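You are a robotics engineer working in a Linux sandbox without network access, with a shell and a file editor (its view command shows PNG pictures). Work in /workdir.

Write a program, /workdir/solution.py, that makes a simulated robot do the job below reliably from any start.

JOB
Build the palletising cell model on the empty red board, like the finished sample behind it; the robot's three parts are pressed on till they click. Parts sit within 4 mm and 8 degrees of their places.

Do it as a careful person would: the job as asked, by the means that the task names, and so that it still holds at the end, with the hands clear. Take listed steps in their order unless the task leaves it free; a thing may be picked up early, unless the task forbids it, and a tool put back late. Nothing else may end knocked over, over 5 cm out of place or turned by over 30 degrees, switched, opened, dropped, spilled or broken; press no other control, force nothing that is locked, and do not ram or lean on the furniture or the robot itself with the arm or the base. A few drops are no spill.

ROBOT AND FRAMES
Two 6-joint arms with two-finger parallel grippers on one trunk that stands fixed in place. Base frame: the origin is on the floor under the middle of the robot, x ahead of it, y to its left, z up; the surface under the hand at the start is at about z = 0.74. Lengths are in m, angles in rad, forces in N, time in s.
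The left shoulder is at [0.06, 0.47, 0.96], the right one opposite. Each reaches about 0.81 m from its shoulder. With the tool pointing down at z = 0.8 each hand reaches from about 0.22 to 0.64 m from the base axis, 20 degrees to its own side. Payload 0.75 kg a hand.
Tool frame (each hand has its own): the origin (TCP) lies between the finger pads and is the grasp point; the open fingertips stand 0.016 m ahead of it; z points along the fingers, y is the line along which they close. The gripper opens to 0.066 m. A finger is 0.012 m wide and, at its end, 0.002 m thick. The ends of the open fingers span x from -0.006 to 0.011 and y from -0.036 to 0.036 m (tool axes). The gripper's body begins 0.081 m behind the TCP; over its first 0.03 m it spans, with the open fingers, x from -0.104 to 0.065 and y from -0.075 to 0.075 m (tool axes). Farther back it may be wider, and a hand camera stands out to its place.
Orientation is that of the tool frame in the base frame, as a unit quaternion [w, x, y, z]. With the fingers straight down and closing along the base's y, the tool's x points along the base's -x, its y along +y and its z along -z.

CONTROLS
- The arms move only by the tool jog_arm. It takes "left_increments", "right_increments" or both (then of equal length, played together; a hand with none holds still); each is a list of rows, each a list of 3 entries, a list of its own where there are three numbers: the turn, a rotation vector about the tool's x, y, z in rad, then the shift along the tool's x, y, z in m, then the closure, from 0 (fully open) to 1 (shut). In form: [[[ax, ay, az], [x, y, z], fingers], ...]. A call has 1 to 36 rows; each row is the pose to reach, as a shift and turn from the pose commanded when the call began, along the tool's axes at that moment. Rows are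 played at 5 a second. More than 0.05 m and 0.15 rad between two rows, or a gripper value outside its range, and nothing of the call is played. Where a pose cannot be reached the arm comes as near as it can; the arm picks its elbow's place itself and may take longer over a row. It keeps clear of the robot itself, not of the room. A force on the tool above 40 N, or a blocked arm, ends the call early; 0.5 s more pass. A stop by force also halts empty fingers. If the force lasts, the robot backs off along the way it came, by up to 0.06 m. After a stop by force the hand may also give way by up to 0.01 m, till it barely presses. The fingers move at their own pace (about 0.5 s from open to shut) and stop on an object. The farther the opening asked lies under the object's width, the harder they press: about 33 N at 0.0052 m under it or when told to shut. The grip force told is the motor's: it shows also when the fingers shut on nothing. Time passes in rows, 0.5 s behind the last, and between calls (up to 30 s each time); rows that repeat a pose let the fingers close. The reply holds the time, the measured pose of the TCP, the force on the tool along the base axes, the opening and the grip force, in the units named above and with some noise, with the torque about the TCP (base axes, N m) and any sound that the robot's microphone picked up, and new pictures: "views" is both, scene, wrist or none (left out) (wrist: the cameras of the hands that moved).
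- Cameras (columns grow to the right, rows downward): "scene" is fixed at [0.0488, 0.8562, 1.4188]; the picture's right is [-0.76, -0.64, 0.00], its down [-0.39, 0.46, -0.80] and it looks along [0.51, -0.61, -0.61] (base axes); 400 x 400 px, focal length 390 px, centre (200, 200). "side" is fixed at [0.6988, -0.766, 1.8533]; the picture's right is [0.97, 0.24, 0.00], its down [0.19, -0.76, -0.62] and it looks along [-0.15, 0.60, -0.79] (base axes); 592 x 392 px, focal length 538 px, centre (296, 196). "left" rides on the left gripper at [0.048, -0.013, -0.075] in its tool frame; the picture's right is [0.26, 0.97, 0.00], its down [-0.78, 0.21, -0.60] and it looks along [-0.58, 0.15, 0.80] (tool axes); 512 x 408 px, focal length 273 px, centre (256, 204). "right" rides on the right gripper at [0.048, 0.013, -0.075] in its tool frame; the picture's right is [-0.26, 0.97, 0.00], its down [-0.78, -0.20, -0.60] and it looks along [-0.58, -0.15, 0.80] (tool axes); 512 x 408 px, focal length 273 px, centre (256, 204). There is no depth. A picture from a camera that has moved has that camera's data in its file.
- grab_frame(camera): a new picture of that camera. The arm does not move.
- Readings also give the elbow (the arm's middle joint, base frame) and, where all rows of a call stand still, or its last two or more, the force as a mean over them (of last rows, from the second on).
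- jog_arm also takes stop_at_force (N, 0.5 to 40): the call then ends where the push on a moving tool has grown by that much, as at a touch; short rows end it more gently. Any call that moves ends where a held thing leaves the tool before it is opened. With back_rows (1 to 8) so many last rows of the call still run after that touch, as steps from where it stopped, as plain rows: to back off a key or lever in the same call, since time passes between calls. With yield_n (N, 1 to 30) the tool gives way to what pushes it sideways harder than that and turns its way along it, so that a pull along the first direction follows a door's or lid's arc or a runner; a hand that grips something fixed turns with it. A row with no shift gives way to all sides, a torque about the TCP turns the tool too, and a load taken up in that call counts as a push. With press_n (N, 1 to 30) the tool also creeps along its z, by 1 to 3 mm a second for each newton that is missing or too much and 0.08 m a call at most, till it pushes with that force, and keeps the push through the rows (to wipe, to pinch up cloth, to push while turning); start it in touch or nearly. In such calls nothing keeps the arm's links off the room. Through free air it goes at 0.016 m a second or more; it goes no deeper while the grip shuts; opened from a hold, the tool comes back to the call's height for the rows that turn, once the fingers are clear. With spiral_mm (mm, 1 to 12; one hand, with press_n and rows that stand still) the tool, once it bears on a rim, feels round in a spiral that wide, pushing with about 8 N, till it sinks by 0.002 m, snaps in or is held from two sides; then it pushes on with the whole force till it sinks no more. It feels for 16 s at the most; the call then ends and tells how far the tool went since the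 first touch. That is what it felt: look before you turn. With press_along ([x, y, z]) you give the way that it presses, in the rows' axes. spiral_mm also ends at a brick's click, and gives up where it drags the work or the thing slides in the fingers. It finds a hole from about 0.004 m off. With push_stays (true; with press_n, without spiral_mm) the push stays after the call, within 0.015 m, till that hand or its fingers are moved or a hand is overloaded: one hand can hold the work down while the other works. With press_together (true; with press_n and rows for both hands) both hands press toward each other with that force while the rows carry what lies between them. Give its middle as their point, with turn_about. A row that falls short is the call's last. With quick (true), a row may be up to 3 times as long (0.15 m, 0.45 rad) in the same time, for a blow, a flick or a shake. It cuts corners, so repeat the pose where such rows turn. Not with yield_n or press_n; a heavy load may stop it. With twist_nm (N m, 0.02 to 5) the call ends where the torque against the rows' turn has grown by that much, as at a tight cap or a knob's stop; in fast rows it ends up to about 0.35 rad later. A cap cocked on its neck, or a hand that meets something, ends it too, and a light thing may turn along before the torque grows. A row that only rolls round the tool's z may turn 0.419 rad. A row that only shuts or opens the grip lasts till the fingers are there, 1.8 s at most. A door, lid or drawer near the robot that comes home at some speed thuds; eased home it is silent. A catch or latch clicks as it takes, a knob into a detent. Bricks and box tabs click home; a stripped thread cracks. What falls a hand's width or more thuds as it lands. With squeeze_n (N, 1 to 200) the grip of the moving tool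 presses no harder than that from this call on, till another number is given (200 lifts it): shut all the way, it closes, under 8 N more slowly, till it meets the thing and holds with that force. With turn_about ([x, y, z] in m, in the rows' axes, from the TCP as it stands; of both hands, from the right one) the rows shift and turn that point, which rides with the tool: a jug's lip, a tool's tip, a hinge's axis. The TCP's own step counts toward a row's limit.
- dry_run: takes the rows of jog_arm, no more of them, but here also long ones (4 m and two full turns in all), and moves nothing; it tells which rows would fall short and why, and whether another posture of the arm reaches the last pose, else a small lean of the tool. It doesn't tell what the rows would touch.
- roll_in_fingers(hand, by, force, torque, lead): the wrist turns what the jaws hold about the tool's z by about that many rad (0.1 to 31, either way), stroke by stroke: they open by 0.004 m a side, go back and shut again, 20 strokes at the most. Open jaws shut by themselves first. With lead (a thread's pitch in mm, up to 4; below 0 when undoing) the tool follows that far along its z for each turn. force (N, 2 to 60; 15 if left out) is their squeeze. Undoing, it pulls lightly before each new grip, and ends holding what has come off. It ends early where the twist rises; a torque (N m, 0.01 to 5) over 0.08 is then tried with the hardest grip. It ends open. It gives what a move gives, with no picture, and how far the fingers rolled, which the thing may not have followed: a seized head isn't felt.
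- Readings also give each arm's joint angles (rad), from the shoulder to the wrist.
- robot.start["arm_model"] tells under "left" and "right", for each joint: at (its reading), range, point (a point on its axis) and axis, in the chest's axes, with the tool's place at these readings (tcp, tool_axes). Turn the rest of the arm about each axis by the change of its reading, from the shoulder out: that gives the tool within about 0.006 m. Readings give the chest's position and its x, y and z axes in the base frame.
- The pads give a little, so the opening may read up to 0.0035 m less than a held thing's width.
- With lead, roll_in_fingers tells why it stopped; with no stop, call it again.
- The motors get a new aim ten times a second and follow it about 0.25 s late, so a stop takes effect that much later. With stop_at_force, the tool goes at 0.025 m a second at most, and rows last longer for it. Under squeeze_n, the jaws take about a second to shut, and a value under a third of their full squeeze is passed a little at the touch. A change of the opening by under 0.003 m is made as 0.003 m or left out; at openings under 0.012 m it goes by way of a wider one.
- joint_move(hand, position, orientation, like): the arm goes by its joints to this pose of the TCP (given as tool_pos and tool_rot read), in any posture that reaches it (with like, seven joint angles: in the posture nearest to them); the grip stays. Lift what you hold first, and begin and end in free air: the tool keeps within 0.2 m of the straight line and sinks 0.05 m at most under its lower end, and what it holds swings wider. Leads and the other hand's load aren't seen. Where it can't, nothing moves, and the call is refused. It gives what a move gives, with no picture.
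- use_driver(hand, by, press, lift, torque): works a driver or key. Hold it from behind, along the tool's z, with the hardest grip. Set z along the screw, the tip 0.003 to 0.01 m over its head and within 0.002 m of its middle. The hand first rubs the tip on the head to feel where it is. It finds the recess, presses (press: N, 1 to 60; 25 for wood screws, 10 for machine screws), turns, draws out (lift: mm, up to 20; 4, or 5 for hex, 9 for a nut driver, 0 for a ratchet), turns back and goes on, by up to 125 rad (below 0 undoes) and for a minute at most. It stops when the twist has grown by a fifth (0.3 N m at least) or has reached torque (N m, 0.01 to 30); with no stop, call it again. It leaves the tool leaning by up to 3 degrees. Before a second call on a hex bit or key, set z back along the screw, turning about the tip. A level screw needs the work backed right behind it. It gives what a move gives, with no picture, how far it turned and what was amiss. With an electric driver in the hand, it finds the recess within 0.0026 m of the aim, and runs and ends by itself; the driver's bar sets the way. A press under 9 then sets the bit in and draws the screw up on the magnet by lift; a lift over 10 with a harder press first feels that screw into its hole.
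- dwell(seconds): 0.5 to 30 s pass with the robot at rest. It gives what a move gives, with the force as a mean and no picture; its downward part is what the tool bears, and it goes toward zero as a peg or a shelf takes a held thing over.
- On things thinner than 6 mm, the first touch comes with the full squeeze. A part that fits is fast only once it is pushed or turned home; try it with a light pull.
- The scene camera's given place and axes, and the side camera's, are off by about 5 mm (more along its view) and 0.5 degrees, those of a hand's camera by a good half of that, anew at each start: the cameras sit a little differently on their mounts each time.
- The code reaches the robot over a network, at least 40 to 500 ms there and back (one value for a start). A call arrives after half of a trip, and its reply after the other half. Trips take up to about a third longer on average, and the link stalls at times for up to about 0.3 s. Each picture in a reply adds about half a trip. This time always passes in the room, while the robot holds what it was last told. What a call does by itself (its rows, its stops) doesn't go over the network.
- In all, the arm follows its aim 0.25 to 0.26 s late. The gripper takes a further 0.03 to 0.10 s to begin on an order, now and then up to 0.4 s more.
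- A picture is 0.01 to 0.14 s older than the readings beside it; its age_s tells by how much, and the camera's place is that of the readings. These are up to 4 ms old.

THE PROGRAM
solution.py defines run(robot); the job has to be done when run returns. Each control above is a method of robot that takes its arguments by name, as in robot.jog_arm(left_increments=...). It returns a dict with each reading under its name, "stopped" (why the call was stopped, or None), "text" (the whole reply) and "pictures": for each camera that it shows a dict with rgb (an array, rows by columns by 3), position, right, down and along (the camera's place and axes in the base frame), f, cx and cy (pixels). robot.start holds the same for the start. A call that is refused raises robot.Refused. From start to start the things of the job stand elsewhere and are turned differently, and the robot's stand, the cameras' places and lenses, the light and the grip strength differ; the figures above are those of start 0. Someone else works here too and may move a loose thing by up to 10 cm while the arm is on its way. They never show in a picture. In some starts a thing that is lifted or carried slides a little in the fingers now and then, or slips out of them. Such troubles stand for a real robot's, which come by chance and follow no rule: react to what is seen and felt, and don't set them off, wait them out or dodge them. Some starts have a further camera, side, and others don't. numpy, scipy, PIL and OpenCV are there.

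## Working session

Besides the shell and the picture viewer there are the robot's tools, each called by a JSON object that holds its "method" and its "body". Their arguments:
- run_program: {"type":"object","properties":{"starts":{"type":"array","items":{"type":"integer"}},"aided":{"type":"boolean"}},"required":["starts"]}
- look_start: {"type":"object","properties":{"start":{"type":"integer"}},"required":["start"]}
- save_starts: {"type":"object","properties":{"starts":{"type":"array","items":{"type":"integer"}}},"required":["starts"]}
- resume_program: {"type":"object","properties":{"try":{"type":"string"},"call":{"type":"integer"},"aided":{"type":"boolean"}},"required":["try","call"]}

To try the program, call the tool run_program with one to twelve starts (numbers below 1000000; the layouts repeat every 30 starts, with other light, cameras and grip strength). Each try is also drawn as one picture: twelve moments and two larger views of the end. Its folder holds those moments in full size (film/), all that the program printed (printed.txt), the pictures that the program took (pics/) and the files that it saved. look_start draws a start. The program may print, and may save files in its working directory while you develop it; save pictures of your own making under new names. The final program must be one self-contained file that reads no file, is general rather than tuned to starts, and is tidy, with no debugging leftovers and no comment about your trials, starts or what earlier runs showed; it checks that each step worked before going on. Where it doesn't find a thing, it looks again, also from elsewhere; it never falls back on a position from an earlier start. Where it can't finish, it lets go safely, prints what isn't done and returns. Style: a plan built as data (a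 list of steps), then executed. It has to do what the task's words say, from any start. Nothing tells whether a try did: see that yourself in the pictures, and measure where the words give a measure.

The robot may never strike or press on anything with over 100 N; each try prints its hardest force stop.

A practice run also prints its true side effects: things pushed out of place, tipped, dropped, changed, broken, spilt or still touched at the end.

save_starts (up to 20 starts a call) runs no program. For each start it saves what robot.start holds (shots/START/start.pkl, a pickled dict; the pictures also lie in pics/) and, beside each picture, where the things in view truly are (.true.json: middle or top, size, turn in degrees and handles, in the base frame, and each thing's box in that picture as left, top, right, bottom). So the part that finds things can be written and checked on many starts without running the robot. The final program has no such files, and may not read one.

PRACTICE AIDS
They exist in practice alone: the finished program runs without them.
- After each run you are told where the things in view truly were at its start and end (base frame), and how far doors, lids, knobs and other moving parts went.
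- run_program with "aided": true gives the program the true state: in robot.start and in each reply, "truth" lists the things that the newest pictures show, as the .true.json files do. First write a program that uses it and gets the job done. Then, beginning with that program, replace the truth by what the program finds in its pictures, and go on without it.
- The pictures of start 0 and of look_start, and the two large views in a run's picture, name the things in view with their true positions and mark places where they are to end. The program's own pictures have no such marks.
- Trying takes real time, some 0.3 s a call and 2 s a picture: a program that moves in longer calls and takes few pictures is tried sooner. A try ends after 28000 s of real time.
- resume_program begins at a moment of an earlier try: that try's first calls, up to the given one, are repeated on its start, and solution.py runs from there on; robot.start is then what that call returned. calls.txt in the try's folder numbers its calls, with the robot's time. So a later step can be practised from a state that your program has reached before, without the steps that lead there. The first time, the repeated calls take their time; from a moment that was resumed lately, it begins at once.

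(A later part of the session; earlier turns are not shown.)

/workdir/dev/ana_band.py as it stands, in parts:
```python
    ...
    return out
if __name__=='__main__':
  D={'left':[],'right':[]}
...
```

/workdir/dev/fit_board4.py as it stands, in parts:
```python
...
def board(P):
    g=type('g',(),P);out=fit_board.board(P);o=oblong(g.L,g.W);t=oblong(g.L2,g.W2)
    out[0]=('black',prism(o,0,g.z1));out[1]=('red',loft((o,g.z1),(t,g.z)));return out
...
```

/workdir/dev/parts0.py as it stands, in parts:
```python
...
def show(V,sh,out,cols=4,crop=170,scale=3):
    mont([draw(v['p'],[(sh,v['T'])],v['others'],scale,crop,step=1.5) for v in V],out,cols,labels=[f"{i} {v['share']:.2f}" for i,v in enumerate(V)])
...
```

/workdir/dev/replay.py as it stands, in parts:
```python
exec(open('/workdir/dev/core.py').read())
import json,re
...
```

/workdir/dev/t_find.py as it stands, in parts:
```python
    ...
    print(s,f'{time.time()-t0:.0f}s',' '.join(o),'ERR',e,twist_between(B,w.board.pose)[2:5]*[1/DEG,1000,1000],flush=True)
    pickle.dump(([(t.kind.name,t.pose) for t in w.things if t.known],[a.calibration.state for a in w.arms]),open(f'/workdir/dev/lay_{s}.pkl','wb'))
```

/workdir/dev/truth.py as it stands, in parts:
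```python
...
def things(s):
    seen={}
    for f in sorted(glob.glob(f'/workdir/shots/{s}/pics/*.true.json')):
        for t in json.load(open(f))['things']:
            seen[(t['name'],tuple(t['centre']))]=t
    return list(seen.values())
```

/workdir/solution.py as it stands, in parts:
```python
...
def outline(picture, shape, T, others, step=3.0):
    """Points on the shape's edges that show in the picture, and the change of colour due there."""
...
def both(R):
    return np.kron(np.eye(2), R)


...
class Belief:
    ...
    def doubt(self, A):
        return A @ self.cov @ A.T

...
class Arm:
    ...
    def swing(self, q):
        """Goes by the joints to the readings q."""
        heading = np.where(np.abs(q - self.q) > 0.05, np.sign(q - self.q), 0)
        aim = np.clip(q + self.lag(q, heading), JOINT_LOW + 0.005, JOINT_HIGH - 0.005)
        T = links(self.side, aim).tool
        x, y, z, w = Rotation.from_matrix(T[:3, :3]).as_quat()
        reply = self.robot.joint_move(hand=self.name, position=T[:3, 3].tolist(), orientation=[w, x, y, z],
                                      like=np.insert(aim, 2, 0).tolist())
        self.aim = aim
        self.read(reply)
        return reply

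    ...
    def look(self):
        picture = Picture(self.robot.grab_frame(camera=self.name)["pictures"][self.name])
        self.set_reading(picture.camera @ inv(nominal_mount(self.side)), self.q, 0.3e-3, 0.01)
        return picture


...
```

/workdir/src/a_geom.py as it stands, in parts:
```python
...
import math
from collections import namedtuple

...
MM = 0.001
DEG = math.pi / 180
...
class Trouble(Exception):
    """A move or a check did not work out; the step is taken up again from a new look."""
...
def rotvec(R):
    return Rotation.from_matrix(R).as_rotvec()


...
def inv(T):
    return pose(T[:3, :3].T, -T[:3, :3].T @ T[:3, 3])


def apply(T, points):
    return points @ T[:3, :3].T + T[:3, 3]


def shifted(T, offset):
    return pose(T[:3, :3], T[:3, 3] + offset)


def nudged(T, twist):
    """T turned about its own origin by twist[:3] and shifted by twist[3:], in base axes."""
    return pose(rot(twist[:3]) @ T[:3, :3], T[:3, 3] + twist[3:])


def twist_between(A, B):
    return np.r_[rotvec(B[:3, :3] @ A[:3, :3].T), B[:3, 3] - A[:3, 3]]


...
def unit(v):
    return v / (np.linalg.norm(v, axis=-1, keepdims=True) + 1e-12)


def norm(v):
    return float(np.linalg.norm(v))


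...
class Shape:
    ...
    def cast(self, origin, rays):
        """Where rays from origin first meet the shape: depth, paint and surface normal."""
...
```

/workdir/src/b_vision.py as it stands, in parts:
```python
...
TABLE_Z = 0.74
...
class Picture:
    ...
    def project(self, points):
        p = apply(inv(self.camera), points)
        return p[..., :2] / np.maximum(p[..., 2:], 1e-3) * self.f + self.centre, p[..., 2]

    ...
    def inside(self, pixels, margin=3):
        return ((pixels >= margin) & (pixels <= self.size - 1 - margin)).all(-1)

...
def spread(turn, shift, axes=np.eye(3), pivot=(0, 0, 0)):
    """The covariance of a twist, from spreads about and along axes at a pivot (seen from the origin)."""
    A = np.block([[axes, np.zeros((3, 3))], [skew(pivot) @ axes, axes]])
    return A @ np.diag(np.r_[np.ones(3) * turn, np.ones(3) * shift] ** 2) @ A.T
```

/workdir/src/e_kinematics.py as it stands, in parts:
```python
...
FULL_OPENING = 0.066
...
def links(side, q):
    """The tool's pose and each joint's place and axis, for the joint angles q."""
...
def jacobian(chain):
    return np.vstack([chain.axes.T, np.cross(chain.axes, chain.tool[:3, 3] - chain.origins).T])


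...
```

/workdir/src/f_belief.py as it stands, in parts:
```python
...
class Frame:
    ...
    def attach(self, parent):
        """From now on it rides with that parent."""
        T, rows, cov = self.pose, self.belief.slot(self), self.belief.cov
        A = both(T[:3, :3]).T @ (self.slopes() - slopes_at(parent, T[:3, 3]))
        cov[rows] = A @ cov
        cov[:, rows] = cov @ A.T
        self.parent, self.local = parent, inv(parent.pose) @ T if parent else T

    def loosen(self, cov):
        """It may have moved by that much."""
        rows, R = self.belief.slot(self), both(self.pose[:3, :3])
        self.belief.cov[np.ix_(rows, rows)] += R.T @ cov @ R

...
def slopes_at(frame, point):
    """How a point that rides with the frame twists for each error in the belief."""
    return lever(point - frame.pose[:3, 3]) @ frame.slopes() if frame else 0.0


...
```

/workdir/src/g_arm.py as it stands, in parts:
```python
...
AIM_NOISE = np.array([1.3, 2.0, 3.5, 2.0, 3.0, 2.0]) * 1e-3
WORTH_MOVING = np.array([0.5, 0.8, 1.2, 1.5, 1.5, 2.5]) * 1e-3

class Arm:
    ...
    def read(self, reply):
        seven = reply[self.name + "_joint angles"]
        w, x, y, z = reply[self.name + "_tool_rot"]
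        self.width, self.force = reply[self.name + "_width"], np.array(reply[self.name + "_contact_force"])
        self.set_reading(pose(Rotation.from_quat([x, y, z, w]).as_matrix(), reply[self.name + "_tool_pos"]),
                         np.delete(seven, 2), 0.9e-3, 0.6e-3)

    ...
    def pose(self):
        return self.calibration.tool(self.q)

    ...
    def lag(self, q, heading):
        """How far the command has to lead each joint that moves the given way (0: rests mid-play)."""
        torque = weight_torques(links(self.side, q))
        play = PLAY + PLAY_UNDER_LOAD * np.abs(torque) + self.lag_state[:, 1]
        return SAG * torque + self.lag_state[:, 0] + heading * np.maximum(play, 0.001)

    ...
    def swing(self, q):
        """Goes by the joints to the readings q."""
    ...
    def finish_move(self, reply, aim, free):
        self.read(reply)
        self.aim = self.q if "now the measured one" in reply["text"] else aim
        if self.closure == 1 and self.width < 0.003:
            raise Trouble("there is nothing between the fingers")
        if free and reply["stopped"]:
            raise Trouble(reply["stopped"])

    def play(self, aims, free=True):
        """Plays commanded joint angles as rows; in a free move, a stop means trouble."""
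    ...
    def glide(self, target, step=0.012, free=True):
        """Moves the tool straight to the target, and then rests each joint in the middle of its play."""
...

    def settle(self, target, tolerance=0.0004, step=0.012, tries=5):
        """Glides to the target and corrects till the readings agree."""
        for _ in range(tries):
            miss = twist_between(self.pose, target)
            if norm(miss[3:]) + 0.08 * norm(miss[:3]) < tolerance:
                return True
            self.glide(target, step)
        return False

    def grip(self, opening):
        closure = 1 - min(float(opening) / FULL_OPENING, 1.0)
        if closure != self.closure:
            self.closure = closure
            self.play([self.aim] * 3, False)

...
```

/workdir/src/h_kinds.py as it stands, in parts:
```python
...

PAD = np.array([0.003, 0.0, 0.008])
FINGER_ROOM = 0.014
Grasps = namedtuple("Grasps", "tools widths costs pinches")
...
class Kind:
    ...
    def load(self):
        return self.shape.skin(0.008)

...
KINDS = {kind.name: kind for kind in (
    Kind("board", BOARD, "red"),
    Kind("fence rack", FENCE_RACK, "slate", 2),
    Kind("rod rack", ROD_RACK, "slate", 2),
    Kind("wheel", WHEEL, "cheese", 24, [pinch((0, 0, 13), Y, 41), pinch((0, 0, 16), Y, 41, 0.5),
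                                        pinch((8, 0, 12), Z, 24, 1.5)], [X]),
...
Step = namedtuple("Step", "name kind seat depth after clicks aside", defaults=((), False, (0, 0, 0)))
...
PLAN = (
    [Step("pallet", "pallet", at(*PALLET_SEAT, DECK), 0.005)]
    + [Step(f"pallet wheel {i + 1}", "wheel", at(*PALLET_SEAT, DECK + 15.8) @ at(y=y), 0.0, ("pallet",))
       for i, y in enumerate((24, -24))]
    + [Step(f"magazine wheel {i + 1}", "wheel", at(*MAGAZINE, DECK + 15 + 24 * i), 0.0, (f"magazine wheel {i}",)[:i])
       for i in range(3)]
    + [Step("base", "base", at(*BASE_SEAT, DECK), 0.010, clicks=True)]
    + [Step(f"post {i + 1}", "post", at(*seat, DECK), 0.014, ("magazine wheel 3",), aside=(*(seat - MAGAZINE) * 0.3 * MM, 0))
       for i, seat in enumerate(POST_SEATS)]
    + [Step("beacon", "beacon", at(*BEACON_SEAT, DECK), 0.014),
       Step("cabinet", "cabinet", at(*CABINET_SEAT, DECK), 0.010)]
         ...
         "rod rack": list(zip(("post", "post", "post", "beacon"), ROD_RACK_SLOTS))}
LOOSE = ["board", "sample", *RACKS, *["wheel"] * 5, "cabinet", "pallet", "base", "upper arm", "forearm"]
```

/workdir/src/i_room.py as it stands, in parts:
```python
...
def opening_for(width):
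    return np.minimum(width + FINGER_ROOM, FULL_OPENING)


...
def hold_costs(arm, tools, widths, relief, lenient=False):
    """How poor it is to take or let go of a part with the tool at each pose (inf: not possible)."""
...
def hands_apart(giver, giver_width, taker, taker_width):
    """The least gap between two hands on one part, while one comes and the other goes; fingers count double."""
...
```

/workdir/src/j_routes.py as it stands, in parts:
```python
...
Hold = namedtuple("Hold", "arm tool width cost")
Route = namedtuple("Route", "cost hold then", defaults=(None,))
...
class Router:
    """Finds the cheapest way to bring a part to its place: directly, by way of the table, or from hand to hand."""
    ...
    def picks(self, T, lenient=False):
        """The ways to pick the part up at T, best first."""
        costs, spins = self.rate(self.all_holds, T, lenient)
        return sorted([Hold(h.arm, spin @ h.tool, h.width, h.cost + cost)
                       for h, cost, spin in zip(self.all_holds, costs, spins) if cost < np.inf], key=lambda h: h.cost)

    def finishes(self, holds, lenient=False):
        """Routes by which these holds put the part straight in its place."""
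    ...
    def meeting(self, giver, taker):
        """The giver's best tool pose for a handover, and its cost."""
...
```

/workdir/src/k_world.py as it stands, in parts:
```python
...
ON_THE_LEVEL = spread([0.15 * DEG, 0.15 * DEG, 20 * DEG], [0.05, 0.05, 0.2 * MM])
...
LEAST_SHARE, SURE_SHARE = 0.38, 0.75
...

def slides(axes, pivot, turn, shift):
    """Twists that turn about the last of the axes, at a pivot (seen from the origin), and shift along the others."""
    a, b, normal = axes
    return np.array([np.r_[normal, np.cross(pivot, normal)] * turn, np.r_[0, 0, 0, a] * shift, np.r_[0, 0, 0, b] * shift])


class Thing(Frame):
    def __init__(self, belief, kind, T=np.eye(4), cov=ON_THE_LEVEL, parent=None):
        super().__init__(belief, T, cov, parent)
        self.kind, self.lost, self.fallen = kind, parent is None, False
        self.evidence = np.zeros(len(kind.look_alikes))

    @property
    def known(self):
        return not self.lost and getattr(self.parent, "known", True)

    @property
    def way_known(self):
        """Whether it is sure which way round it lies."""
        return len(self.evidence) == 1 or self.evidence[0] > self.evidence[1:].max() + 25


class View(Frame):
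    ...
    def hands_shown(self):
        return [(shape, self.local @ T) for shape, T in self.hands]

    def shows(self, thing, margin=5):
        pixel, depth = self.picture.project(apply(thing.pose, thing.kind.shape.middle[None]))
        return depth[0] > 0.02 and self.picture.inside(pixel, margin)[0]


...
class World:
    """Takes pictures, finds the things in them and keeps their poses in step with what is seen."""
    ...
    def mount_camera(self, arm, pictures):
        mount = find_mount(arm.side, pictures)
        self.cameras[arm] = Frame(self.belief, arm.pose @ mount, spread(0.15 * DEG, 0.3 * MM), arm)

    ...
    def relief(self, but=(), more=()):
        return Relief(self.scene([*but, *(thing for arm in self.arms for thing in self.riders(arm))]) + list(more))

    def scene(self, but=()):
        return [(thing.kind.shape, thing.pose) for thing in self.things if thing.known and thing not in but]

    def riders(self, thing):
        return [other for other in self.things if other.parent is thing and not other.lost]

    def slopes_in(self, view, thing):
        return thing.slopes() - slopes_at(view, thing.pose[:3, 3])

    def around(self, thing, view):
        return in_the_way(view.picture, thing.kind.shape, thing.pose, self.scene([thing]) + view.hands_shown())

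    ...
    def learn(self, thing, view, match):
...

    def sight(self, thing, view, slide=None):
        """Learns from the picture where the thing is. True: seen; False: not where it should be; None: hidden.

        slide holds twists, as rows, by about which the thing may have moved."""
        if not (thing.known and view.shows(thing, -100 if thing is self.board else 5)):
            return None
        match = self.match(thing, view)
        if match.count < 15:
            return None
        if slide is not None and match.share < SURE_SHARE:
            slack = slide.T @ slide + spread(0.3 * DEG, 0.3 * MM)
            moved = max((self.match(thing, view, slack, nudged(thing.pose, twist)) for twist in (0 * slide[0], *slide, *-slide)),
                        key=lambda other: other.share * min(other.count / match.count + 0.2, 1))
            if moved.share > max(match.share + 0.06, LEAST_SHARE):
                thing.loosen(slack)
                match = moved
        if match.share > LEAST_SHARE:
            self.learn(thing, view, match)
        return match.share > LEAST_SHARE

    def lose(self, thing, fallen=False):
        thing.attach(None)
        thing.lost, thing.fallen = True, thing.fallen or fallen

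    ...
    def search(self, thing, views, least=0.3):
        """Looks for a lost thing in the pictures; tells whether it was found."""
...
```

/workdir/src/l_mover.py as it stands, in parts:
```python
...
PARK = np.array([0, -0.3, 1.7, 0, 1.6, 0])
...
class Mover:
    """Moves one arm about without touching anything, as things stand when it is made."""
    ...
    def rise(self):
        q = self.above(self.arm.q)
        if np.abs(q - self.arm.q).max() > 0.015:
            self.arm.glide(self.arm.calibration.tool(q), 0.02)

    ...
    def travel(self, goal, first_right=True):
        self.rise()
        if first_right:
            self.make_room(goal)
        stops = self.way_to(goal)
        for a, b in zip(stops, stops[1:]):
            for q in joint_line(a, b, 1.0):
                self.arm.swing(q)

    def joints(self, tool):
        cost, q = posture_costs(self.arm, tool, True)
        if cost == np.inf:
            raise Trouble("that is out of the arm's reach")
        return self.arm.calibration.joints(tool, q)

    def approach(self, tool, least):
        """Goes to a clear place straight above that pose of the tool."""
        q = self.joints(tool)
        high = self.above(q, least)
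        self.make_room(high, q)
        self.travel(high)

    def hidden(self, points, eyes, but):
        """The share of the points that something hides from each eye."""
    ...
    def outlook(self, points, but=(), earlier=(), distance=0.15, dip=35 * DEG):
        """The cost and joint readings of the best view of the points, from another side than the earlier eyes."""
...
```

```bash
cd /workdir && python - <<'EOF'
def sub(f,a,b,n=1):
    s=open(f).read();assert s.count(a)>=1,(f,a);open(f,'w').write(s.replace(a,b) if n==0 else s.replace(a,b,n))
f='src/k_world.py'
s=open(f).read()
i=s.index('def slides(axes');j=s.index('class Thing(Frame):')
s=s[:i]+s[j:]
i=s.index('    def sight(self');j=s.index('    def lose(self')
s=s[:i]+'''    def sight(self, thing, view, may_slide=False):
        """Learns from the picture where the thing is. True: seen; False: not where it should be; None: hidden."""
        if not (thing.known and view.shows(thing, -100 if thing is self.board else 5)):
            return None
        match = self.match(thing, view)
        if match.count < 15:
            return None
        if may_slide and match.share < (SURE_SHARE if thing.disturbed else LEAST_SHARE + 0.07):
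            slides = thing.slides()
            slack = slides.T @ slides + spread(0.3 * DEG, 0.3 * MM)
            slid = max((self.match(thing, view, slack, nudged(thing.pose, twist)) for twist in (np.zeros(6), *slides, *-slides)),
                       key=lambda other: other.share * min(other.count / match.count + 0.2, 1))
            if slid.share > max(match.share + 0.07, LEAST_SHARE + 0.04):
                thing.loosen(slack)
                match = slid
        if match.share > LEAST_SHARE:
            self.learn(thing, view, match)
            thing.disturbed = False
        return match.share > LEAST_SHARE

'''+s[j:]
s=s.replace('''        self.kind, self.lost, self.fallen = kind, parent is None, False
        self.evidence = np.zeros(len(kind.look_alikes))
''','''        self.kind, self.lost, self.fallen, self.disturbed = kind, parent is None, False, False
        self.evidence = np.zeros(len(kind.look_alikes))

    @property
    def held(self):
        return isinstance(self.parent, Arm)

    @property
    def middle(self):
        return apply(self.pose, self.kind.shape.middle)

    def slides(self):
        """Twists by about which it may slide, between the pads or on the level."""
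        if self.held:
            tool = self.parent.pose
            (a, normal, b), pivot, turn, shift = tool[:3, :3].T, apply(tool, PAD), 9 * DEG, 5 * MM
        else:
            (a, b, normal), pivot, turn, shift = np.eye(3), self.middle, min(6 * DEG, 8 * MM / self.kind.shape.radius), 6 * MM
        return np.array([np.r_[normal, np.cross(pivot - self.pose[:3, 3], normal)] * turn,
                         np.r_[0, 0, 0, a] * shift, np.r_[0, 0, 0, b] * shift])

    def disturb(self, turn, shift):
        """It may have slid: by about that much, and now and then by far more."""
        slides = self.slides()
        slides *= np.array([[turn / norm(slides[0, :3])], [shift / norm(slides[1])], [shift / norm(slides[2])]])
        self.loosen(slides.T @ slides)
        self.disturbed = True
''')
s=s.replace('''apply(thing.pose, thing.kind.shape.middle[None])''','''thing.middle[None]''')
s=s.replace('''self.scene([*but, *(thing for arm in self.arms for thing in self.riders(arm))])''','''self.scene([*but, *(thing for thing in self.things if thing.held)])''')
open(f,'w').write(s)

f='src/g_arm.py'
s=open(f).read()
i=s.index('    def settle(self');j=s.index('    def grip(self')
s=s[:i]+'''    def settle(self, target, tolerance, focus=PAD, step=0.012):
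        """Glides to the target and corrects till the readings agree, above all at the focus (tool frame)."""
        for _ in range(5):
            miss, turn = apply(target, focus) - apply(self.pose, focus), twist_between(self.pose, target)[:3]
            if norm(np.r_[miss * [1, 1, 0.6], 0.03 * turn]) < tolerance:
                break
            self.glide(target, step)

    def come(self, target, away, distance, tolerance, focus=PAD):
        """Gets in line with the target, and then comes along that line to the given distance."""
        offset = apply(self.pose, focus) - apply(target, focus)
        if norm(np.cross(offset, away)) > 0.002 and offset @ away > distance + 0.008:
            self.glide(shifted(target, away * (offset @ away)))
        self.settle(shifted(target, away * distance), tolerance, focus)

    def push(self, q, point, force, rows=3):
        """Aims so far beyond the readings q that the hand, if it is held there, bears on the point with that force."""
        wrench = np.r_[np.cross(point - self.pose[:3, 3], force), force]
        aim = q + self.lag(q, 0) + jacobian(links(self.side, q)).T @ wrench / STIFFNESS
        rows = max(rows, math.ceil(np.abs(aim - self.aim).sum() / 0.05))
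        return self.play([*np.linspace(self.aim, aim, rows + 1)[1:], aim, aim], False)

    def rest(self):
        self.finish_move(self.robot.dwell(seconds=0.5), self.aim, False)

'''+s[j:]
s=s.replace('''WORTH_MOVING =''','''STIFFNESS = np.array([150, 230, 260, 45, 130, 10])
PAD = np.array([0.003, 0.0, 0.008])
WORTH_MOVING =''')
open(f,'w').write(s)
sub('src/h_kinds.py','''PAD = np.array([0.003, 0.0, 0.008])
''','')
sub('src/l_mover.py','''                self.arm.swing(q)

''','''                self.arm.swing(q)
        self.arm.rest()
        for thing in self.world.riders(self.arm):
            thing.disturb(0.7 * DEG, 0.5 * MM)

''')
EOF
cat > src/m_scout.py <<'EOF'


# ---------------------------------------------------------------- looking about

SURVEY = np.array([[0.9, 0.5, 0.9, 0, 2.0, -0.5], [0.5, 0.5, 0.9, 0, 1.6, -0.9],
                   [0.2, 0.3, 1.2, 0, 1.9, -0.2], [-0.1, 0.2, 1.3, 0, 2.0, -0.3]])
LOOKOUTS = np.array([(x, y, TABLE_Z) for x in (0.33, 0.52, 0.72) for y in np.arange(-0.6, 0.61, 0.2)])


def some(points, count=8):
    return points[np.linspace(0, len(points) - 1, count).astype(int)]


class Scout:
    """Decides where to look from, and finds things again that are not where they were."""

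    def __init__(self, world):
        self.world = world

    def survey(self):
        world = self.world
        for arm in world.arms:
            arm.grip(FULL_OPENING)
            Mover(world, arm, True).travel(PARK)
        for arm in world.arms:
            first = arm.look()
            for q in SURVEY:
                Mover(world, arm, True).travel(q)
                if arm not in world.cameras:
                    world.mount_camera(arm, [first, arm.look()])
                world.look(arm)
            Mover(world, arm, True).travel(PARK)
        for thing in world.things:
            if thing.lost:
                world.search(thing, world.views)
        self.hunt([thing for thing in world.things if thing.lost])

    def go_and_look(self, arms, points, blind=False, **wishes):
        """Takes the best picture of the points that one of these arms can get; None if there is none."""
        movers = [Mover(self.world, arm, blind) for arm in arms if not self.world.riders(arm)]
        _, q, mover = min([(*mover.outlook(points, **wishes), mover) for mover in movers],
                          key=lambda option: option[0], default=(0, None, None))
        if q is None:
            return None
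        mover.travel(q, len(arms) > 1)
        mover.arm.grip(FULL_OPENING)
        return self.world.look(mover.arm)

    def hunt(self, things, near=None):
        """Looks for lost things all over the table, beginning near a place, till they are found."""
        world, views = self.world, []
        places = LOOKOUTS if near is None else [near, near, *sorted(LOOKOUTS, key=lambda place: norm(place - near))]
        for place in places:
            if not any(thing.lost for thing in things):
                break
            eyes = [view.pose[:3, 3] for view in views if view.sees(place, world.scene())]
            if len(eyes) < 2:
                view = self.go_and_look(world.arms, (place + 0.01 * Z)[None], True, earlier=eyes, distance=0.3, dip=65 * DEG)
                if view:
                    views.append(view)
                    self.take_bearings(view)
                    for thing in things:
                        if thing.lost:
                            world.search(thing, [view])

    def take_bearings(self, view, but=None):
        """Learns how the camera lies from the largest known things in its picture."""
        world = self.world
        marks = [thing for thing in world.things if thing.known and not thing.parent and thing is not but
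                 and thing.kind.name != "sample" and view.shows(thing, -100 if thing is world.board else 20)]
        for thing in sorted(marks, key=lambda thing: -thing.kind.shape.radius)[:2]:
            world.sight(thing, view, thing.disturbed)

    def relocate(self, thing, view):
        """Searches the picture for a thing that did not show at its place; tells whether it was found."""
        thing.lost = True
        found = self.world.search(thing, [view])
        thing.lost = False
        return found

    def expect(self, view, thing):
        """Brings the thing up to date from the picture and tells whether it showed; trouble if it has gone."""
        world = self.world
        before, carrier = thing.pose, thing.parent if isinstance(thing.parent, Thing) else None
        self.take_bearings(view, carrier or thing)
        if carrier and world.sight(carrier, view, True) is False:
            self.relocate(carrier, view)
        seen = world.sight(thing, view, True)
        if seen is False and not thing.parent and not self.relocate(thing, view):
            world.lose(thing)
            raise Trouble(f"the {thing.kind.name} is not where it was")
        if norm(apply(before, thing.kind.shape.middle) - thing.middle) > 0.025:
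            raise Trouble(f"the {thing.kind.name} has moved")
        return bool(seen) or seen is False and not thing.parent

    def check_round(self, view, point, but):
        """Makes sure that the loose things near the point are where they were."""
        for thing in self.world.things[2:]:
            if (thing.known and not thing.parent and thing not in but and view.shows(thing, 20)
                    and norm((thing.middle - point)[:2]) < 0.14 + thing.kind.shape.radius
                    and self.world.sight(thing, view, True) is False):
                self.relocate(thing, view)

    def inspect(self, thing):
        """Looks at the thing from several sides, till it is sure which way round it lies."""
        eyes = []
        while not thing.way_known and len(eyes) < 5:
            view = self.go_and_look(self.world.arms, some(apply(thing.pose, thing.kind.load)), but=[thing], earlier=eyes,
                                    dip=(70 if thing.kind.name == "base" else 40) * DEG)
            if not view:
                break
            eyes.append(view.pose[:3, 3])
            self.expect(view, thing)
        thing.evidence[0] += 25
EOF
cat > src/n_hands.py <<'EOF'


# ---------------------------------------------------------------- handling the parts

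Place = namedtuple("Place", "support seat depth clicks aside")
GRIP_ERROR = 0.0045
IN_SOCKET = spread(0.6 * DEG, 0.35 * MM)


def way_out(tool):
    """The direction nearest to straight up in which open fingers slide off a part."""
    return unit(Z - tool[2, 1] * tool[:3, 1])


def misfit(thing, T):
    """How far the thing is from the pose T: the distance of its middle, and the angle."""
    kind, R = thing.kind, T[:3, :3].T @ thing.pose[:3, :3]
    angle = math.acos(min(1, R[2, 2])) if kind.round else min(norm(rotvec(R @ spin[:3, :3])) for spin in kind.spins)
    return norm(thing.middle - apply(T, kind.shape.middle)), angle


class Hands:
    """Picks parts up, passes them over and puts them in place, checking each move."""

    def __init__(self, world, scout):
        self.world, self.scout = world, scout

    def see(self, arm, thing):
        return self.scout.expect(self.world.look(arm), thing)

    def close_on(self, thing, hold, away, seen):
        """Brings the open fingers round the part, coming against the direction away, and shuts them."""
        arm, world = hold.arm, self.world
        arm.grip(opening_for(hold.width))
        arm.come(thing.pose @ hold.tool, away, 0.018, 0.002)
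        if not (self.see(arm, thing) or seen):
            view = self.scout.go_and_look([world.other(arm)], some(apply(thing.pose, thing.kind.load)), but=[thing])
            if not (view and self.scout.expect(view, thing)):
                raise Trouble(f"the {thing.kind.name} does not show where the fingers are to close")
        arm.come(thing.pose @ hold.tool, away, 0, 0.001)
        if norm(apply(thing.pose @ hold.tool, PAD) - apply(arm.pose, PAD)) > 0.004:
            raise Trouble("something is in the fingers' way")
        arm.grip(0)
        if abs(arm.width + 0.001 - hold.width) > GRIP_ERROR:
            raise Trouble(f"the fingers did not close on the {thing.kind.name} as they should")
        self.take(arm, thing, apply(hold.tool, PAD))

    def take(self, arm, thing, pinched):
        """The part rides with the hand from now on; the fingers have drawn its pinched point to their middle."""
        tool, point = arm.pose, apply(thing.pose, pinched)
        thing.attach(arm)
        thing.loosen(spread(0.8 * DEG, [0.5 * MM, 2 * MM, 0.5 * MM], tool[:3, :3], point - thing.pose[:3, 3]))
        across_pads = tool[:3, 1] @ (slopes_at(thing, point) - slopes_at(arm, point))[3:]
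        weight = np.array([[(0.3 * MM) ** -2]])
        self.world.belief.learn(across_pads[None], weight, weight[0] * (tool[:3, 1] @ (tool[:3, 3] - point)))

    def let_go(self, arm, away=None, distance=0.03):
        """Opens the fingers a little and draws them off."""
        if arm.closure == 1:
            arm.grip(opening_for(arm.width + 0.001))
        arm.glide(shifted(arm.pose, distance * (way_out(arm.pose) if away is None else away)), 0.008, False)

    def pick(self, thing, hold):
        arm, world, rack = hold.arm, self.world, thing.parent
        Mover(world, arm).rise()
        arm.grip(FULL_OPENING)
        Mover(world, arm).approach(thing.pose @ hold.tool, 0.04)
        view = world.look(arm)
        seen = self.scout.expect(view, thing)
        self.scout.check_round(view, thing.middle, [thing, rack])
        tool = thing.pose @ hold.tool
        if hold_costs(arm, tool[None], np.array([hold.width]), world.relief([thing]), True)[0] == np.inf:
            raise Trouble(f"there is no room to take the {thing.kind.name} that way")
        try:
            self.close_on(thing, hold, way_out(tool), seen)
        except Trouble:
            thing.disturb(2 * DEG, 2 * MM)
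            self.let_go(arm)
            raise
        arm.glide(shifted(arm.pose, 0.02 * Z), 0.003, False)
        if rack:
            rack.disturb(0.5 * DEG, 0.7 * MM)
        Mover(world, arm).rise()

    def hand_over(self, thing, meeting):
        world, giver, hold = self.world, thing.parent, meeting.taker
        taker, mover = hold.arm, Mover(self.world, thing.parent)
        mover.travel(mover.joints(meeting.giver_pose))
        self.see(giver, thing)
        Mover(world, taker).rise()
        taker.grip(FULL_OPENING)
        mover = Mover(world, taker)
        mover.travel(mover.joints(thing.pose @ hold.tool @ pose(p=-0.06 * Z)))
        thing.disturbed = True
        seen = self.see(taker, thing)
        if hands_apart(inv(thing.local), giver.width, hold.tool, hold.width) < 0.01:
            raise Trouble(f"the {thing.kind.name} has slid, and leaves no room for the other hand")
        try:
            self.close_on(thing, hold, -(thing.pose @ hold.tool)[:3, 2], seen)
        except Trouble:
            self.let_go(taker, -taker.pose[:3, 2], 0.06)
            raise
        giver.rest()
        self.let_go(giver, -giver.pose[:3, 2], 0.06)
        taker.rest()
        thing.disturb(1.5 * DEG, 0.7 * MM)

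    def put(self, thing, place):
        """Sets the held part down at the place, lets go and tells whether it sits right."""
        world, arm, other = self.world, thing.parent, self.world.other(thing.parent)

        def goal(height=0.0):
            return shifted(place.support.pose @ place.seat if place.support else place.seat, height * Z)

        def tool(height):
            return goal(height) @ inv(thing.local)

        def look(eyes):
            seen = False
            for eye in eyes:
                view = world.look(eye)
                self.check_place(view, thing, place)
                seen |= self.scout.expect(view, thing)
            return seen

        hover, aside = place.depth + 0.005, world.board.pose[:3, :3] @ place.aside
        Mover(world, arm).approach(shifted(tool(hover), aside), 0.015)
        look([arm])
        arm.come(shifted(tool(hover), aside), Z, 0.004, 0.002, thing.local[:3, 3])
        eyes, foot = [arm], thing.kind.load[thing.kind.load[:, 2] < 0.025]
        if place.depth and self.scout.go_and_look([other], some(apply(thing.pose, foot)), but=[thing], dip=30 * DEG,
                                                  earlier=[world.cameras[arm].pose[:3, 3]]):
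            eyes.append(other)
        for _ in range(5):
            look(eyes[::-1])
            off = norm((thing.pose[:3, 3] - goal()[:3, 3])[:2])
            arm.settle(tool(hover), 0.0007, thing.local[:3, 3], 0.004)
            if off > 0.004:
                look(eyes[::-1])
                arm.settle(tool(hover), 0.0007, thing.local[:3, 3], 0.004)
            if self.lower(thing, tool, place.depth):
                break
            arm.glide(shifted(arm.pose, (hover - (thing.pose - goal())[2, 3]) * Z), 0.003, False)
            thing.disturb(1 * DEG, 0.5 * MM)
            world.board.disturb(0.2 * DEG, 0.5 * MM)
        else:
            raise Trouble(f"the {thing.kind.name} does not go in")
        clicked = place.clicks and self.press(thing, goal)
        arm.push(arm.q, goal()[:3, 3], 0 * Z, 1)
        thing.attach(None)
        thing.loosen(spread(1.5 * DEG, 1.5 * MM))
        self.let_go(arm)
        Mover(world, arm).rise()
        arm.grip(FULL_OPENING)
        thing.disturbed = True
        if place.depth:
            world.board.disturb(*((0.7 * DEG, 2 * MM) if place.clicks else (0.2 * DEG, 0.5 * MM)))
        seen = look(eyes[::-1])
        distance, angle = misfit(thing, goal())
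        return clicked if place.clicks else seen and distance < 0.0025 and angle < 4 * DEG

    def check_place(self, view, thing, place):
        if place.support not in (None, self.world.board):
            self.world.sight(place.support, view)

    def lower(self, thing, tool, depth):
        """Lowers the held part to its seat; tells whether it got there."""
        arm = thing.parent
        for height in sorted({max(depth - 0.006, -0.002), -0.002}, reverse=True):
            arm.glide(tool(height), 0.002, False)
            if (apply(arm.pose, thing.local[:3, 3]) - apply(tool(max(height, 0)), thing.local[:3, 3]))[2] > 0.003:
                return False
        return True

    def press(self, thing, goal):
        """Pushes the part straight down, harder and harder; tells whether it clicked."""
        arm, sideways = thing.parent, np.zeros(3)
        start, q = arm.pose, arm.q
        for force in (8, 16, 22, 27, 31, 35, 45):
            q = arm.calibration.joints(shifted(start, (arm.pose - start)[2, 3] * Z), q)
            reply = arm.push(q, goal()[:3, 3], force * (sideways - Z))
            if "snap" in reply["text"]:
                return True
            if reply["stopped"]:
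                break
            sideways += 0.6 * arm.force * [1, 1, 0] / max(force, 16)
        return False
EOF
cat > src/o_builder.py <<'EOF'


# ---------------------------------------------------------------- working through the plan

MOST_MOVES = 16


class Builder:
    """Carries out the steps of a plan, one checked move at a time."""

    def __init__(self, robot):
        self.world = World(robot)
        self.scout = Scout(self.world)
        self.hands = Hands(self.world, self.scout)
        self.placed, self.moves, self.in_hand = {}, Counter(), None

    def seat(self, step):
        return self.world.board.pose @ step.seat

    def router(self, step, but=(), beside=()):
        relief = self.world.relief(but, [(KINDS[other.kind].shape, self.seat(other)) for other in beside])
        return Router(self.world.arms, KINDS[step.kind], relief, self.seat(step), step.clicks)

    def access(self, step, beside=()):
        """How awkward it is to put this step's part in place, were those of the other steps there already."""
        router = self.router(step, beside=beside)
        return min([route.cost for route in router.finishes(router.all_holds)[:1]] + [20])

    def ordered(self, plan):
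        """The steps in an order in which each leaves room for the later ones, found from the last to the first."""
        alone, left, order = {step.name: self.access(step) for step in plan}, list(plan), []
        while left:
            harms = []
            for step in reversed(left):
                if not any(step.name in other.after for other in left):
                    harms.append((self.access(step, [other for other in left if other is not step]) - alone[step.name], step))
                    if harms[-1][0] < 0.5:
                        break
            last = min(harms, key=lambda harm: harm[0])[1]
            left, order = [step for step in left if step is not last], [last] + order
        return order

    def stock(self, step):
        return [thing for thing in self.world.things if thing.kind.name == step.kind and thing not in self.placed.values()]

    def best_pick(self, step, lenient):
        """The part that is best taken for the step, and its route."""
        options = [(Route(np.inf, None), None)]
        for thing in self.stock(step):
            if thing.known:
                router = self.router(step, [thing])
                options.append((router.route(router.picks(thing.pose, lenient), lenient), thing))
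        return min(options, key=lambda option: option[0].cost)

    def next_pick(self, plan):
        """The first step that can be done now and does not shut out an earlier one, with its part and route."""
        ready = [step for step in plan if step.name not in self.placed and self.moves[step.name] < MOST_MOVES
                 and all(name in self.placed for name in step.after)]
        for lenient in (False, True):
            for i, step in enumerate(ready):
                route, thing = self.best_pick(step, lenient)
                if route.hold and (lenient or all(self.access(skipped, [step]) < self.access(skipped) + 3 for skipped in ready[:i])):
                    return step, thing, route
        return None

    def place_for(self, step, plan, T):
        """The place that the pose T stands for; a part that clicks onto another is measured against that one."""
        below = next((other for other in plan if step.clicks and other.name in step.after), None)
        support, origin = (self.placed[below.name], self.seat(below)) if below else (self.world.board, self.world.board.pose)
        return Place(support, inv(origin) @ T, step.depth, step.clicks, np.array(step.aside, float))

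    def carry_on(self, step, thing, plan):
        """Takes the held part one move nearer to its place."""
        arm, router = thing.parent, self.router(step)
        then = router.route([Hold(arm, inv(thing.local), arm.width + 0.001, 0.0)], True).then
        if then is None or self.moves[step.name] > MOST_MOVES:
            raise Stuck(f"the {step.name} cannot be brought to its place")
        if isinstance(then, Pass):
            self.hands.hand_over(thing, then)
        elif not then.final:
            self.hands.put(thing, Place(None, then.pose, 0.0, False, np.zeros(3)))
        else:
            place = self.place_for(step, plan, then.pose)
            if not self.hands.put(thing, place):
                raise Trouble("it does not sit right")
            if step.depth:
                thing.put(place.support.pose @ place.seat, IN_SOCKET, self.world.board)
            else:
                thing.attach(self.world.board)
            self.placed[step.name] = thing

    def recover(self):
        """After trouble: notes what has been dropped, and looks for what is lost."""
        world = self.world
        for arm in world.arms:
            if arm.closure == 1 and arm.width < 0.003:
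                for thing in world.riders(arm):
                    world.lose(thing, True)
                arm.grip(FINGER_ROOM)
            Mover(world, arm).rise()
        for thing in world.things:
            if thing.lost and not thing.hunted:
                thing.hunted = True
                self.scout.hunt([thing], thing.middle * [1, 1, 0] + TABLE_Z * Z)
                thing.hunted = thing.lost

    def build(self, plan):
        self.scout.survey()
        plan = self.ordered(plan)
        while True:
            held = next((thing for thing in self.world.things if thing.held), None)
            if not held:
                choice = self.next_pick(plan)
                if not choice:
                    return
                step, thing, route = choice
            self.moves[step.name] += 1
            try:
                if held:
                    self.carry_on(step, held, plan)
                elif not thing.way_known:
                    self.scout.inspect(thing)
                else:
                    self.hands.pick(thing, route.hold)
            except Trouble as trouble:
                print(f"{step.name}: {trouble}")
                self.recover()


class Stuck(Exception):
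    """There is no way to go on."""
EOF
sed -i 's/from collections import namedtuple/from collections import Counter, namedtuple/' src/a_geom.py
python - <<'EOF'
def sub(f,a,b,n=1):
    s=open(f).read();assert s.count(a)>=1,(f,a);open(f,'w').write(s.replace(a,b) if n==0 else s.replace(a,b,n))
f='/workdir/src/k_world.py'
sub(f,'''    def shows(self, thing, margin=5):''','''    def sees(self, point, scene):
        """Whether the picture shows that point of the table well, with nothing before it."""
        pixel, depth = self.picture.project(point[None])
        return (0.02 < depth[0] < 0.55 and self.picture.inside(pixel, 60)[0]
                and self.picture.cast(pixel, scene + self.hands_shown())[0][0] > depth[0] - 0.04)

    def shows(self, thing, margin=5):''')
sub(f,'''        self.evidence = np.zeros(len(kind.look_alikes))''','''        self.evidence, self.hunted = np.zeros(len(kind.look_alikes)), False''')
sub('/workdir/src/h_kinds.py','''"cabinet", "pallet", "base", "upper arm", "forearm"]''','''"forearm", "upper arm", "cabinet", "pallet", "base"]''')
EOF
cat > dev/t_plan.py <<'EOF'
exec(open('/workdir/dev/core.py').read())
def builder(s):
    L,cal=pickle.load(open(f'/workdir/dev/lay_{s}.pkl','rb'))
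    class Fake:start=pickle.load(open('/workdir/shots/0/start.pkl','rb'))
    b=Builder(Fake);w=b.world;L=list(L)
    for a,c in zip(w.arms,cal):a.calibration.state=c.copy()
    for t in w.things:
        i=next((i for i,(n,T) in enumerate(L) if n==t.kind.name),None)
        if i is not None:t.put(L.pop(i)[1],ON_THE_LEVEL);t.lost=False
    return b
def desc(T,h):
    t=T@h.tool;return f"{h.arm.name[0]}{math.degrees(math.acos(min(1,-t[2,2]))):.0f}{'v' if t[2,0]<-.1 else ''}"
def short(n):return ''.join(x[:2] for x in n.split())
if __name__=='__main__':
  for s in map(int,sys.argv[1:]):
    b=builder(s);w=b.world;t0=time.time();plan=b.ordered(PLAN);t1=time.time();out=[]
    while (c:=b.next_pick(plan)):
        st,t,r=c;how='P' if isinstance(r.then,Pass) else '' if r.then.final else 'T'
        out.append(f'{short(st.name)}'+(f':{how}{r.cost:.1f}' if how or r.cost>3 else ''));t.put(b.seat(st),IN_SOCKET,w.board);b.placed[st.name]=t
    for st in plan:
        if st.name not in b.placed:
            ro=b.router(st);out.append(f'!!{st.name}(picks {[len(b.router(st,[t]).picks(t.pose,True)) for t in b.stock(st) if t.known]} fin {len(ro.finishes(ro.all_holds))})')
    print(s,' '.join(out),f'{t1-t0:.0f}+{time.time()-t1:.0f}s',flush=True)
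EOF
export OMP_NUM_THREADS=1 OPENBLAS_NUM_THREADS=1; (python dev/t_plan.py 30 32 33 35 36 41 > /tmp/a.txt 2>&1 & python dev/t_plan.py 44 46 52 54 59 > /tmp/b.txt 2>&1; wait); cat /tmp/a.txt /tmp/b.txt
```

```text
30 pa pawh1 pawh2 mawh1 mawh2 ba:T2.3 be ca fe1:P4.1 upar:P3.5 fo:P4.4 fe2:P6.4 !!magazine wheel 3(picks [0] fin 32) !!post 1(picks [75, 75, 75] fin 48) !!post 2(picks [75, 75, 75] fin 50) !!post 3(picks [75, 75, 75] fin 42) !!fence 3(picks [0] fin 16) 2+4s
32 pa pawh1 pawh2 mawh1 mawh2 mawh3 ba po1 po2 po3 fe2 be:P5.2 fe1:P5.6 ca fe3 upar:P3.7 !!forearm(picks [] fin 16) 2+3s
33 pa pawh1 pawh2 mawh1 mawh2 mawh3 ba po1 po2 po3 be:P5.1 ca fe1:P5.6 fe3 upar:P4.2 fo:P4.0 !!fence 2(picks [212] fin 0) 2+4s
35 pa pawh1 pawh2 mawh1 mawh2 ba be:P5.3 mawh3 po1 po2 po3 ca:T4.4 fe2 fe3 upar:P3.8 fo:P5.0 !!fence 1(picks [214] fin 0) 2+4s
36 pa pawh1 pawh2 mawh1 mawh2 ba fe1:4.1 be:P5.7 fe2 fe3 upar:P4.2 fo:P5.3 !!magazine wheel 3(picks [0] fin 46) !!post 1(picks [75, 75, 75] fin 49) !!post 2(picks [75, 75, 75] fin 67) !!post 3(picks [75, 75, 75] fin 66) !!cabinet(picks [0] fin 35) 2+4s
41 pa pawh1 pawh2 mawh1 mawh2 mawh3:4.0 ba po1 po2 po3 be ca:T2.7 fe1 fe2 fe3 upar:P3.5 fo:P5.4 1+3s
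44 pa pawh1 pawh2 mawh1 mawh2 ba:T2.2 be:P5.8 mawh3:3.0 po1 po2 po3 ca fe3 upar:P3.8 fo:P4.4 !!fence 1(picks [198, 80] fin 0) !!fence 2(picks [198, 80] fin 0) 2+4s
46 pa pawh1 pawh2 mawh1 ca:5.0 mawh2 ba be fe1 fe2 fe3 upar:P3.6 mawh3 po1 po2 po3 fo:P5.6 1+3s
52 pa:T2.5 pawh1 pawh2 mawh1 mawh2 mawh3:T2.7 ba po1 po2 po3 be ca fe1 fe2 fe3:P4.3 upar:P3.7 !!forearm(picks [30] fin 14) 2+3s
54 pa:T3.7 pawh1 pawh2 mawh1 mawh2 mawh3 ba po1 po2 po3 be ca fe1 fe2:P5.6 fe3:P5.8 upar:P4.4 fo:P6.1 2+4s
59 pa pawh1 pawh2 mawh1 mawh2 mawh3 po1 po2 po3 be:3.7 ca fe3 !!base(picks [0] fin 69) !!fence 1(picks [228, 226] fin 0) !!fence 2(picks [228, 226] fin 0) !!upper arm(picks [57] fin 129) !!forearm(picks [42] fin 18) 2+3s
```

```bash
cd /workdir && cat > src/p_run.py <<'EOF'


def run(robot):
    builder = Builder(robot)
    try:
        builder.build(PLAN)
    except (Stuck, Trouble) as trouble:
        print(trouble)
    for arm in builder.world.arms:
        Mover(builder.world, arm).travel(PARK)
    missing = [step.name for step in PLAN if step.name not in builder.placed]
    print("Not done: " + ", ".join(missing) if missing else "The model is built.")
EOF
cat > dev/lab.py <<'EOF'

import pickle,time,traceback
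SC=np.r_[[1/DEG]*3,[1000]*3]
np.set_printoptions(precision=1,suppress=True,linewidth=200)
LOG=open('log.txt','w');ST={'n':0,'v':0,'t':0,'d':0}
def say(*a):print(f"[{ST['n']} {ST['t']:.0f}s c{time.process_time():.0f}]"+' '*ST['d'],*a,file=LOG,flush=True)
def extra(r):return [l for l in r['text'].split('\n') if l and not l.startswith(('left_','right_','chest','time_s','taken','left joints allow','right joints allow'))]
class Rec:
    def __init__(s,robot):s.robot=robot;s.start=robot.start;s.Refused=robot.Refused
    def __getattr__(s,name):
        def f(**k):
            ST['n']+=1
            try:r=getattr(s.robot,name)(**k)
            except s.Refused as e:say('REFUSED',name,e,k if name=='joint_move' else '');raise
            ST['t']=r.get('time_s',ST['t'])
            if extra(r) and name!='grab_frame':say('TEXT',name,extra(r))
            if r.get('truth'):ST['truth']=r['truth']
            return r
        return f
def brief(x):
    if isinstance(x,Thing):return f'{x.kind.name}@{x.middle*1000}'
    if isinstance(x,Arm):return x.name
    if isinstance(x,Hold):return f'{x.arm.name} pad{apply(x.tool,PAD)*1000} z{x.tool[:3,2]} w{x.width*1000:.0f} c{x.cost:.1f}'
    if isinstance(x,Pass):return f'pass at {x.giver_pose[:3,3]*1000} to {brief(x.taker)}'
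    if isinstance(x,Step):return x.name
    return ''
def traced(cls,name,show=lambda r:r):
    old=getattr(cls,name)
    def f(self,*a,**k):
        say('>',name,*[b for b in map(brief,a) if b]);ST['d']+=1
        try:r=old(self,*a,**k)
        except Exception as e:ST['d']-=1;say('!',name,repr(e));raise
        ST['d']-=1
        if r is not None:say('<',name,show(r))
        return r
    setattr(cls,name,f)
for c,n in((Hands,'pick'),(Hands,'hand_over'),(Hands,'put'),(Hands,'press'),(Scout,'inspect'),(Scout,'hunt'),(Scout,'relocate'),(Builder,'recover')):traced(c,n)
traced(Builder,'ordered',lambda r:[s.name for s in r])
traced(Builder,'next_pick',lambda r:(r[0].name,brief(r[1]),round(r[2].cost,1),type(r[2].then).__name__))
def patch(cls):
    def deco(f):
        old=getattr(cls,f.__name__);setattr(cls,f.__name__,lambda self,*a,**k:f(old,self,*a,**k))
    return deco
def dump(w,v):
    p=v.picture;im=(255*(p.rgb[...,::-1]/255.)**.7).astype(np.uint8);im=cv2.resize(im,None,fx=2,fy=2,interpolation=cv2.INTER_CUBIC)
    for t in v.tried:
        if t.known:
            L=outline(p,t.kind.shape,t.pose,w.around(t,v),5)
            if len(L.points):
                for q in (p.project(apply(t.pose,L.points))[0]+.5)*2-.5:cv2.circle(im,(int(round(q[0]*8)),int(round(q[1]*8))),8,(0,255,0),-1,cv2.LINE_AA,3)
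    cv2.putText(im,f'v{v.n}',(5,25),0,.8,(255,255,255),2);cv2.imwrite(f'v{v.n:03d}.jpg',im,[1,80])
@patch(World)
def look(old,w,arm):
    v=old(w,arm);ST['v']+=1;v.n=ST['v'];v.tried=[];v.call=ST['n']
    pickle.dump(dict(call=v.call,arm=arm.name,camera=v.pose,f=v.picture.f,things=[(t.kind.name,t.pose,t.known,getattr(t.parent,'name',None),w.belief.doubt(w.slopes_in(v,t))) for t in w.things],hands=[(a.pose,a.width) for a in w.arms]),open(f'v{v.n:03d}.pkl','wb'))
    return v
@patch(World)
def match(old,w,*a,**k):
    m=old(w,*a,**k);ST['m'].append(m);return m
@patch(World)
def sight(old,w,t,v,*a,**k):
    ST['m']=[];T=inv(v.pose)@t.pose;r=old(w,t,v,*a,**k)
    if ST['m'] and ST.get('surveyed'):
        m=ST['m'];v.tried.append(t);R=both(v.pose[:3,:3]);say(f'v{v.n} {v.arm.name[0]} {t.kind.name} {r} {m[0].share:.2f}'+(f'/{max(x.share for x in m[1:]):.2f}' if m[1:] else ''),f'n{m[0].count:.0f}',R@twist_between(T,inv(v.pose)@t.pose)*SC,(t.evidence-t.evidence[0])[1:] if len(t.evidence)>1 else '');dump(w,v)
    return r
@patch(World)
def search(old,w,t,vs,*a,**k):
    r=old(w,t,vs,*a,**k);say('search',t.kind.name,r,[round(f.quality,2) for f in w.finds],brief(t) if r else '',[v.n for v in vs][-1]);return r
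@patch(Scout)
def survey(old,s):
    old(s);ST['surveyed']=1;w=s.world
    pickle.dump(([(t.kind.name,t.pose) for t in w.things if t.known],[a.calibration.state for a in w.arms]),open('lay.pkl','wb'))
@patch(Hands)
def lower(old,h,t,tool,depth):
    a=t.parent;o=lambda:(apply(a.pose,t.local[:3,3])-apply(tool(0),t.local[:3,3]))*1000;b=o();f=a.force;r=old(h,t,tool,depth)
    say('lower',r,'depth',depth*1000,'from',b,'to',o(),'F',a.force-f,'tilt',round(math.degrees(math.acos(-a.pose[2,2]))));return r
@patch(Hands)
def take(old,h,a,t,p):
    say('take width',round(a.width*1000,1),'pad off',a.pose[:3,:3].T@(apply(t.pose,p)-apply(a.pose,PAD))*1000,'tilt',round(math.degrees(math.acos(-a.pose[2,2]))));old(h,a,t,p)
@patch(Arm)
def push(old,a,q,point,force,*r):
    T=a.pose;x=old(a,q,point,force,*r)
    if norm(force):say('push',force,'read',a.force,'moved',twist_between(T,a.pose)*SC)
    return x
_misfit=misfit
def misfit(t,T):
    r=_misfit(t,T);say('misfit',t.kind.name,twist_between(T,t.pose)*SC,f'{r[0]*1000:.1f}mm {r[1]/DEG:.1f}deg');return r
_run=run
def run(robot):
    try:_run(Rec(robot))
    except BaseException:say(traceback.format_exc());raise
    finally:say('END')
EOF
cat > dev/mk.sh <<'EOF'
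#!/bin/sh
cd /workdir; cat src/[a-y]_*.py dev/lab.py ${1:+dev/$1.py} > solution.py; python -m py_compile solution.py
EOF
python - <<'EOF'
def sub(f,a,b,n=1):
    s=open(f).read();assert s.count(a)>=1,(f,a);open(f,'w').write(s.replace(a,b) if n==0 else s.replace(a,b,n))
f='/workdir/src/h_kinds.py'
s=open(f).read()
a=s.index('    [Step("pallet", "pallet"');b=s.index('    + [Step(f"magazine wheel');c=s.index('    + [Step("base"');d=s.index('    + [Step(f"post');e=s.index('    + [Step("beacon"')
pal,mag,base,post=s[a:b],s[b:c],s[c:d],s[d:e]
s=s[:a]+mag.replace('    + [','    [',1)+post+pal.replace('    [Step','    + [Step',1)+base+s[e:]
open(f,'w').write(s)
EOF
sed -n '/^PLAN/,/^KINDS/p' src/h_kinds.py; sh dev/mk.sh
```

```text
PLAN = (
    [Step(f"magazine wheel {i + 1}", "wheel", at(*MAGAZINE, DECK + 15 + 24 * i), 0.0, (f"magazine wheel {i}",)[:i])
       for i in range(3)]
    + [Step(f"post {i + 1}", "post", at(*seat, DECK), 0.014, ("magazine wheel 3",), aside=(*(seat - MAGAZINE) * 0.3 * MM, 0))
       for i, seat in enumerate(POST_SEATS)]
    + [Step("pallet", "pallet", at(*PALLET_SEAT, DECK), 0.005)]
    + [Step(f"pallet wheel {i + 1}", "wheel", at(*PALLET_SEAT, DECK + 15.8) @ at(y=y), 0.0, ("pallet",))
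       for i, y in enumerate((24, -24))]
    + [Step("base", "base", at(*BASE_SEAT, DECK), 0.010, clicks=True)]
    + [Step("beacon", "beacon", at(*BEACON_SEAT, DECK), 0.014),
       Step("cabinet", "cabinet", at(*CABINET_SEAT, DECK), 0.010)]
    + [Step(f"fence {i + 1}", "fence", at(x, y, DECK, yaw), 0.010) for i, (x, y, yaw) in enumerate(FENCE_SEATS)]
    + [Step("upper arm", "upper arm", UPPER_ARM_SEAT, 0.012, ("base",), True),
       Step("forearm", "forearm", UPPER_ARM_SEAT @ at(-9.7, 0, UPPER_ARM_HEIGHT), 0.012, ("upper arm",), True)])
KINDS["sample"] = Kind("sample", moved(BOARD[:2] + PLINTH + [
```

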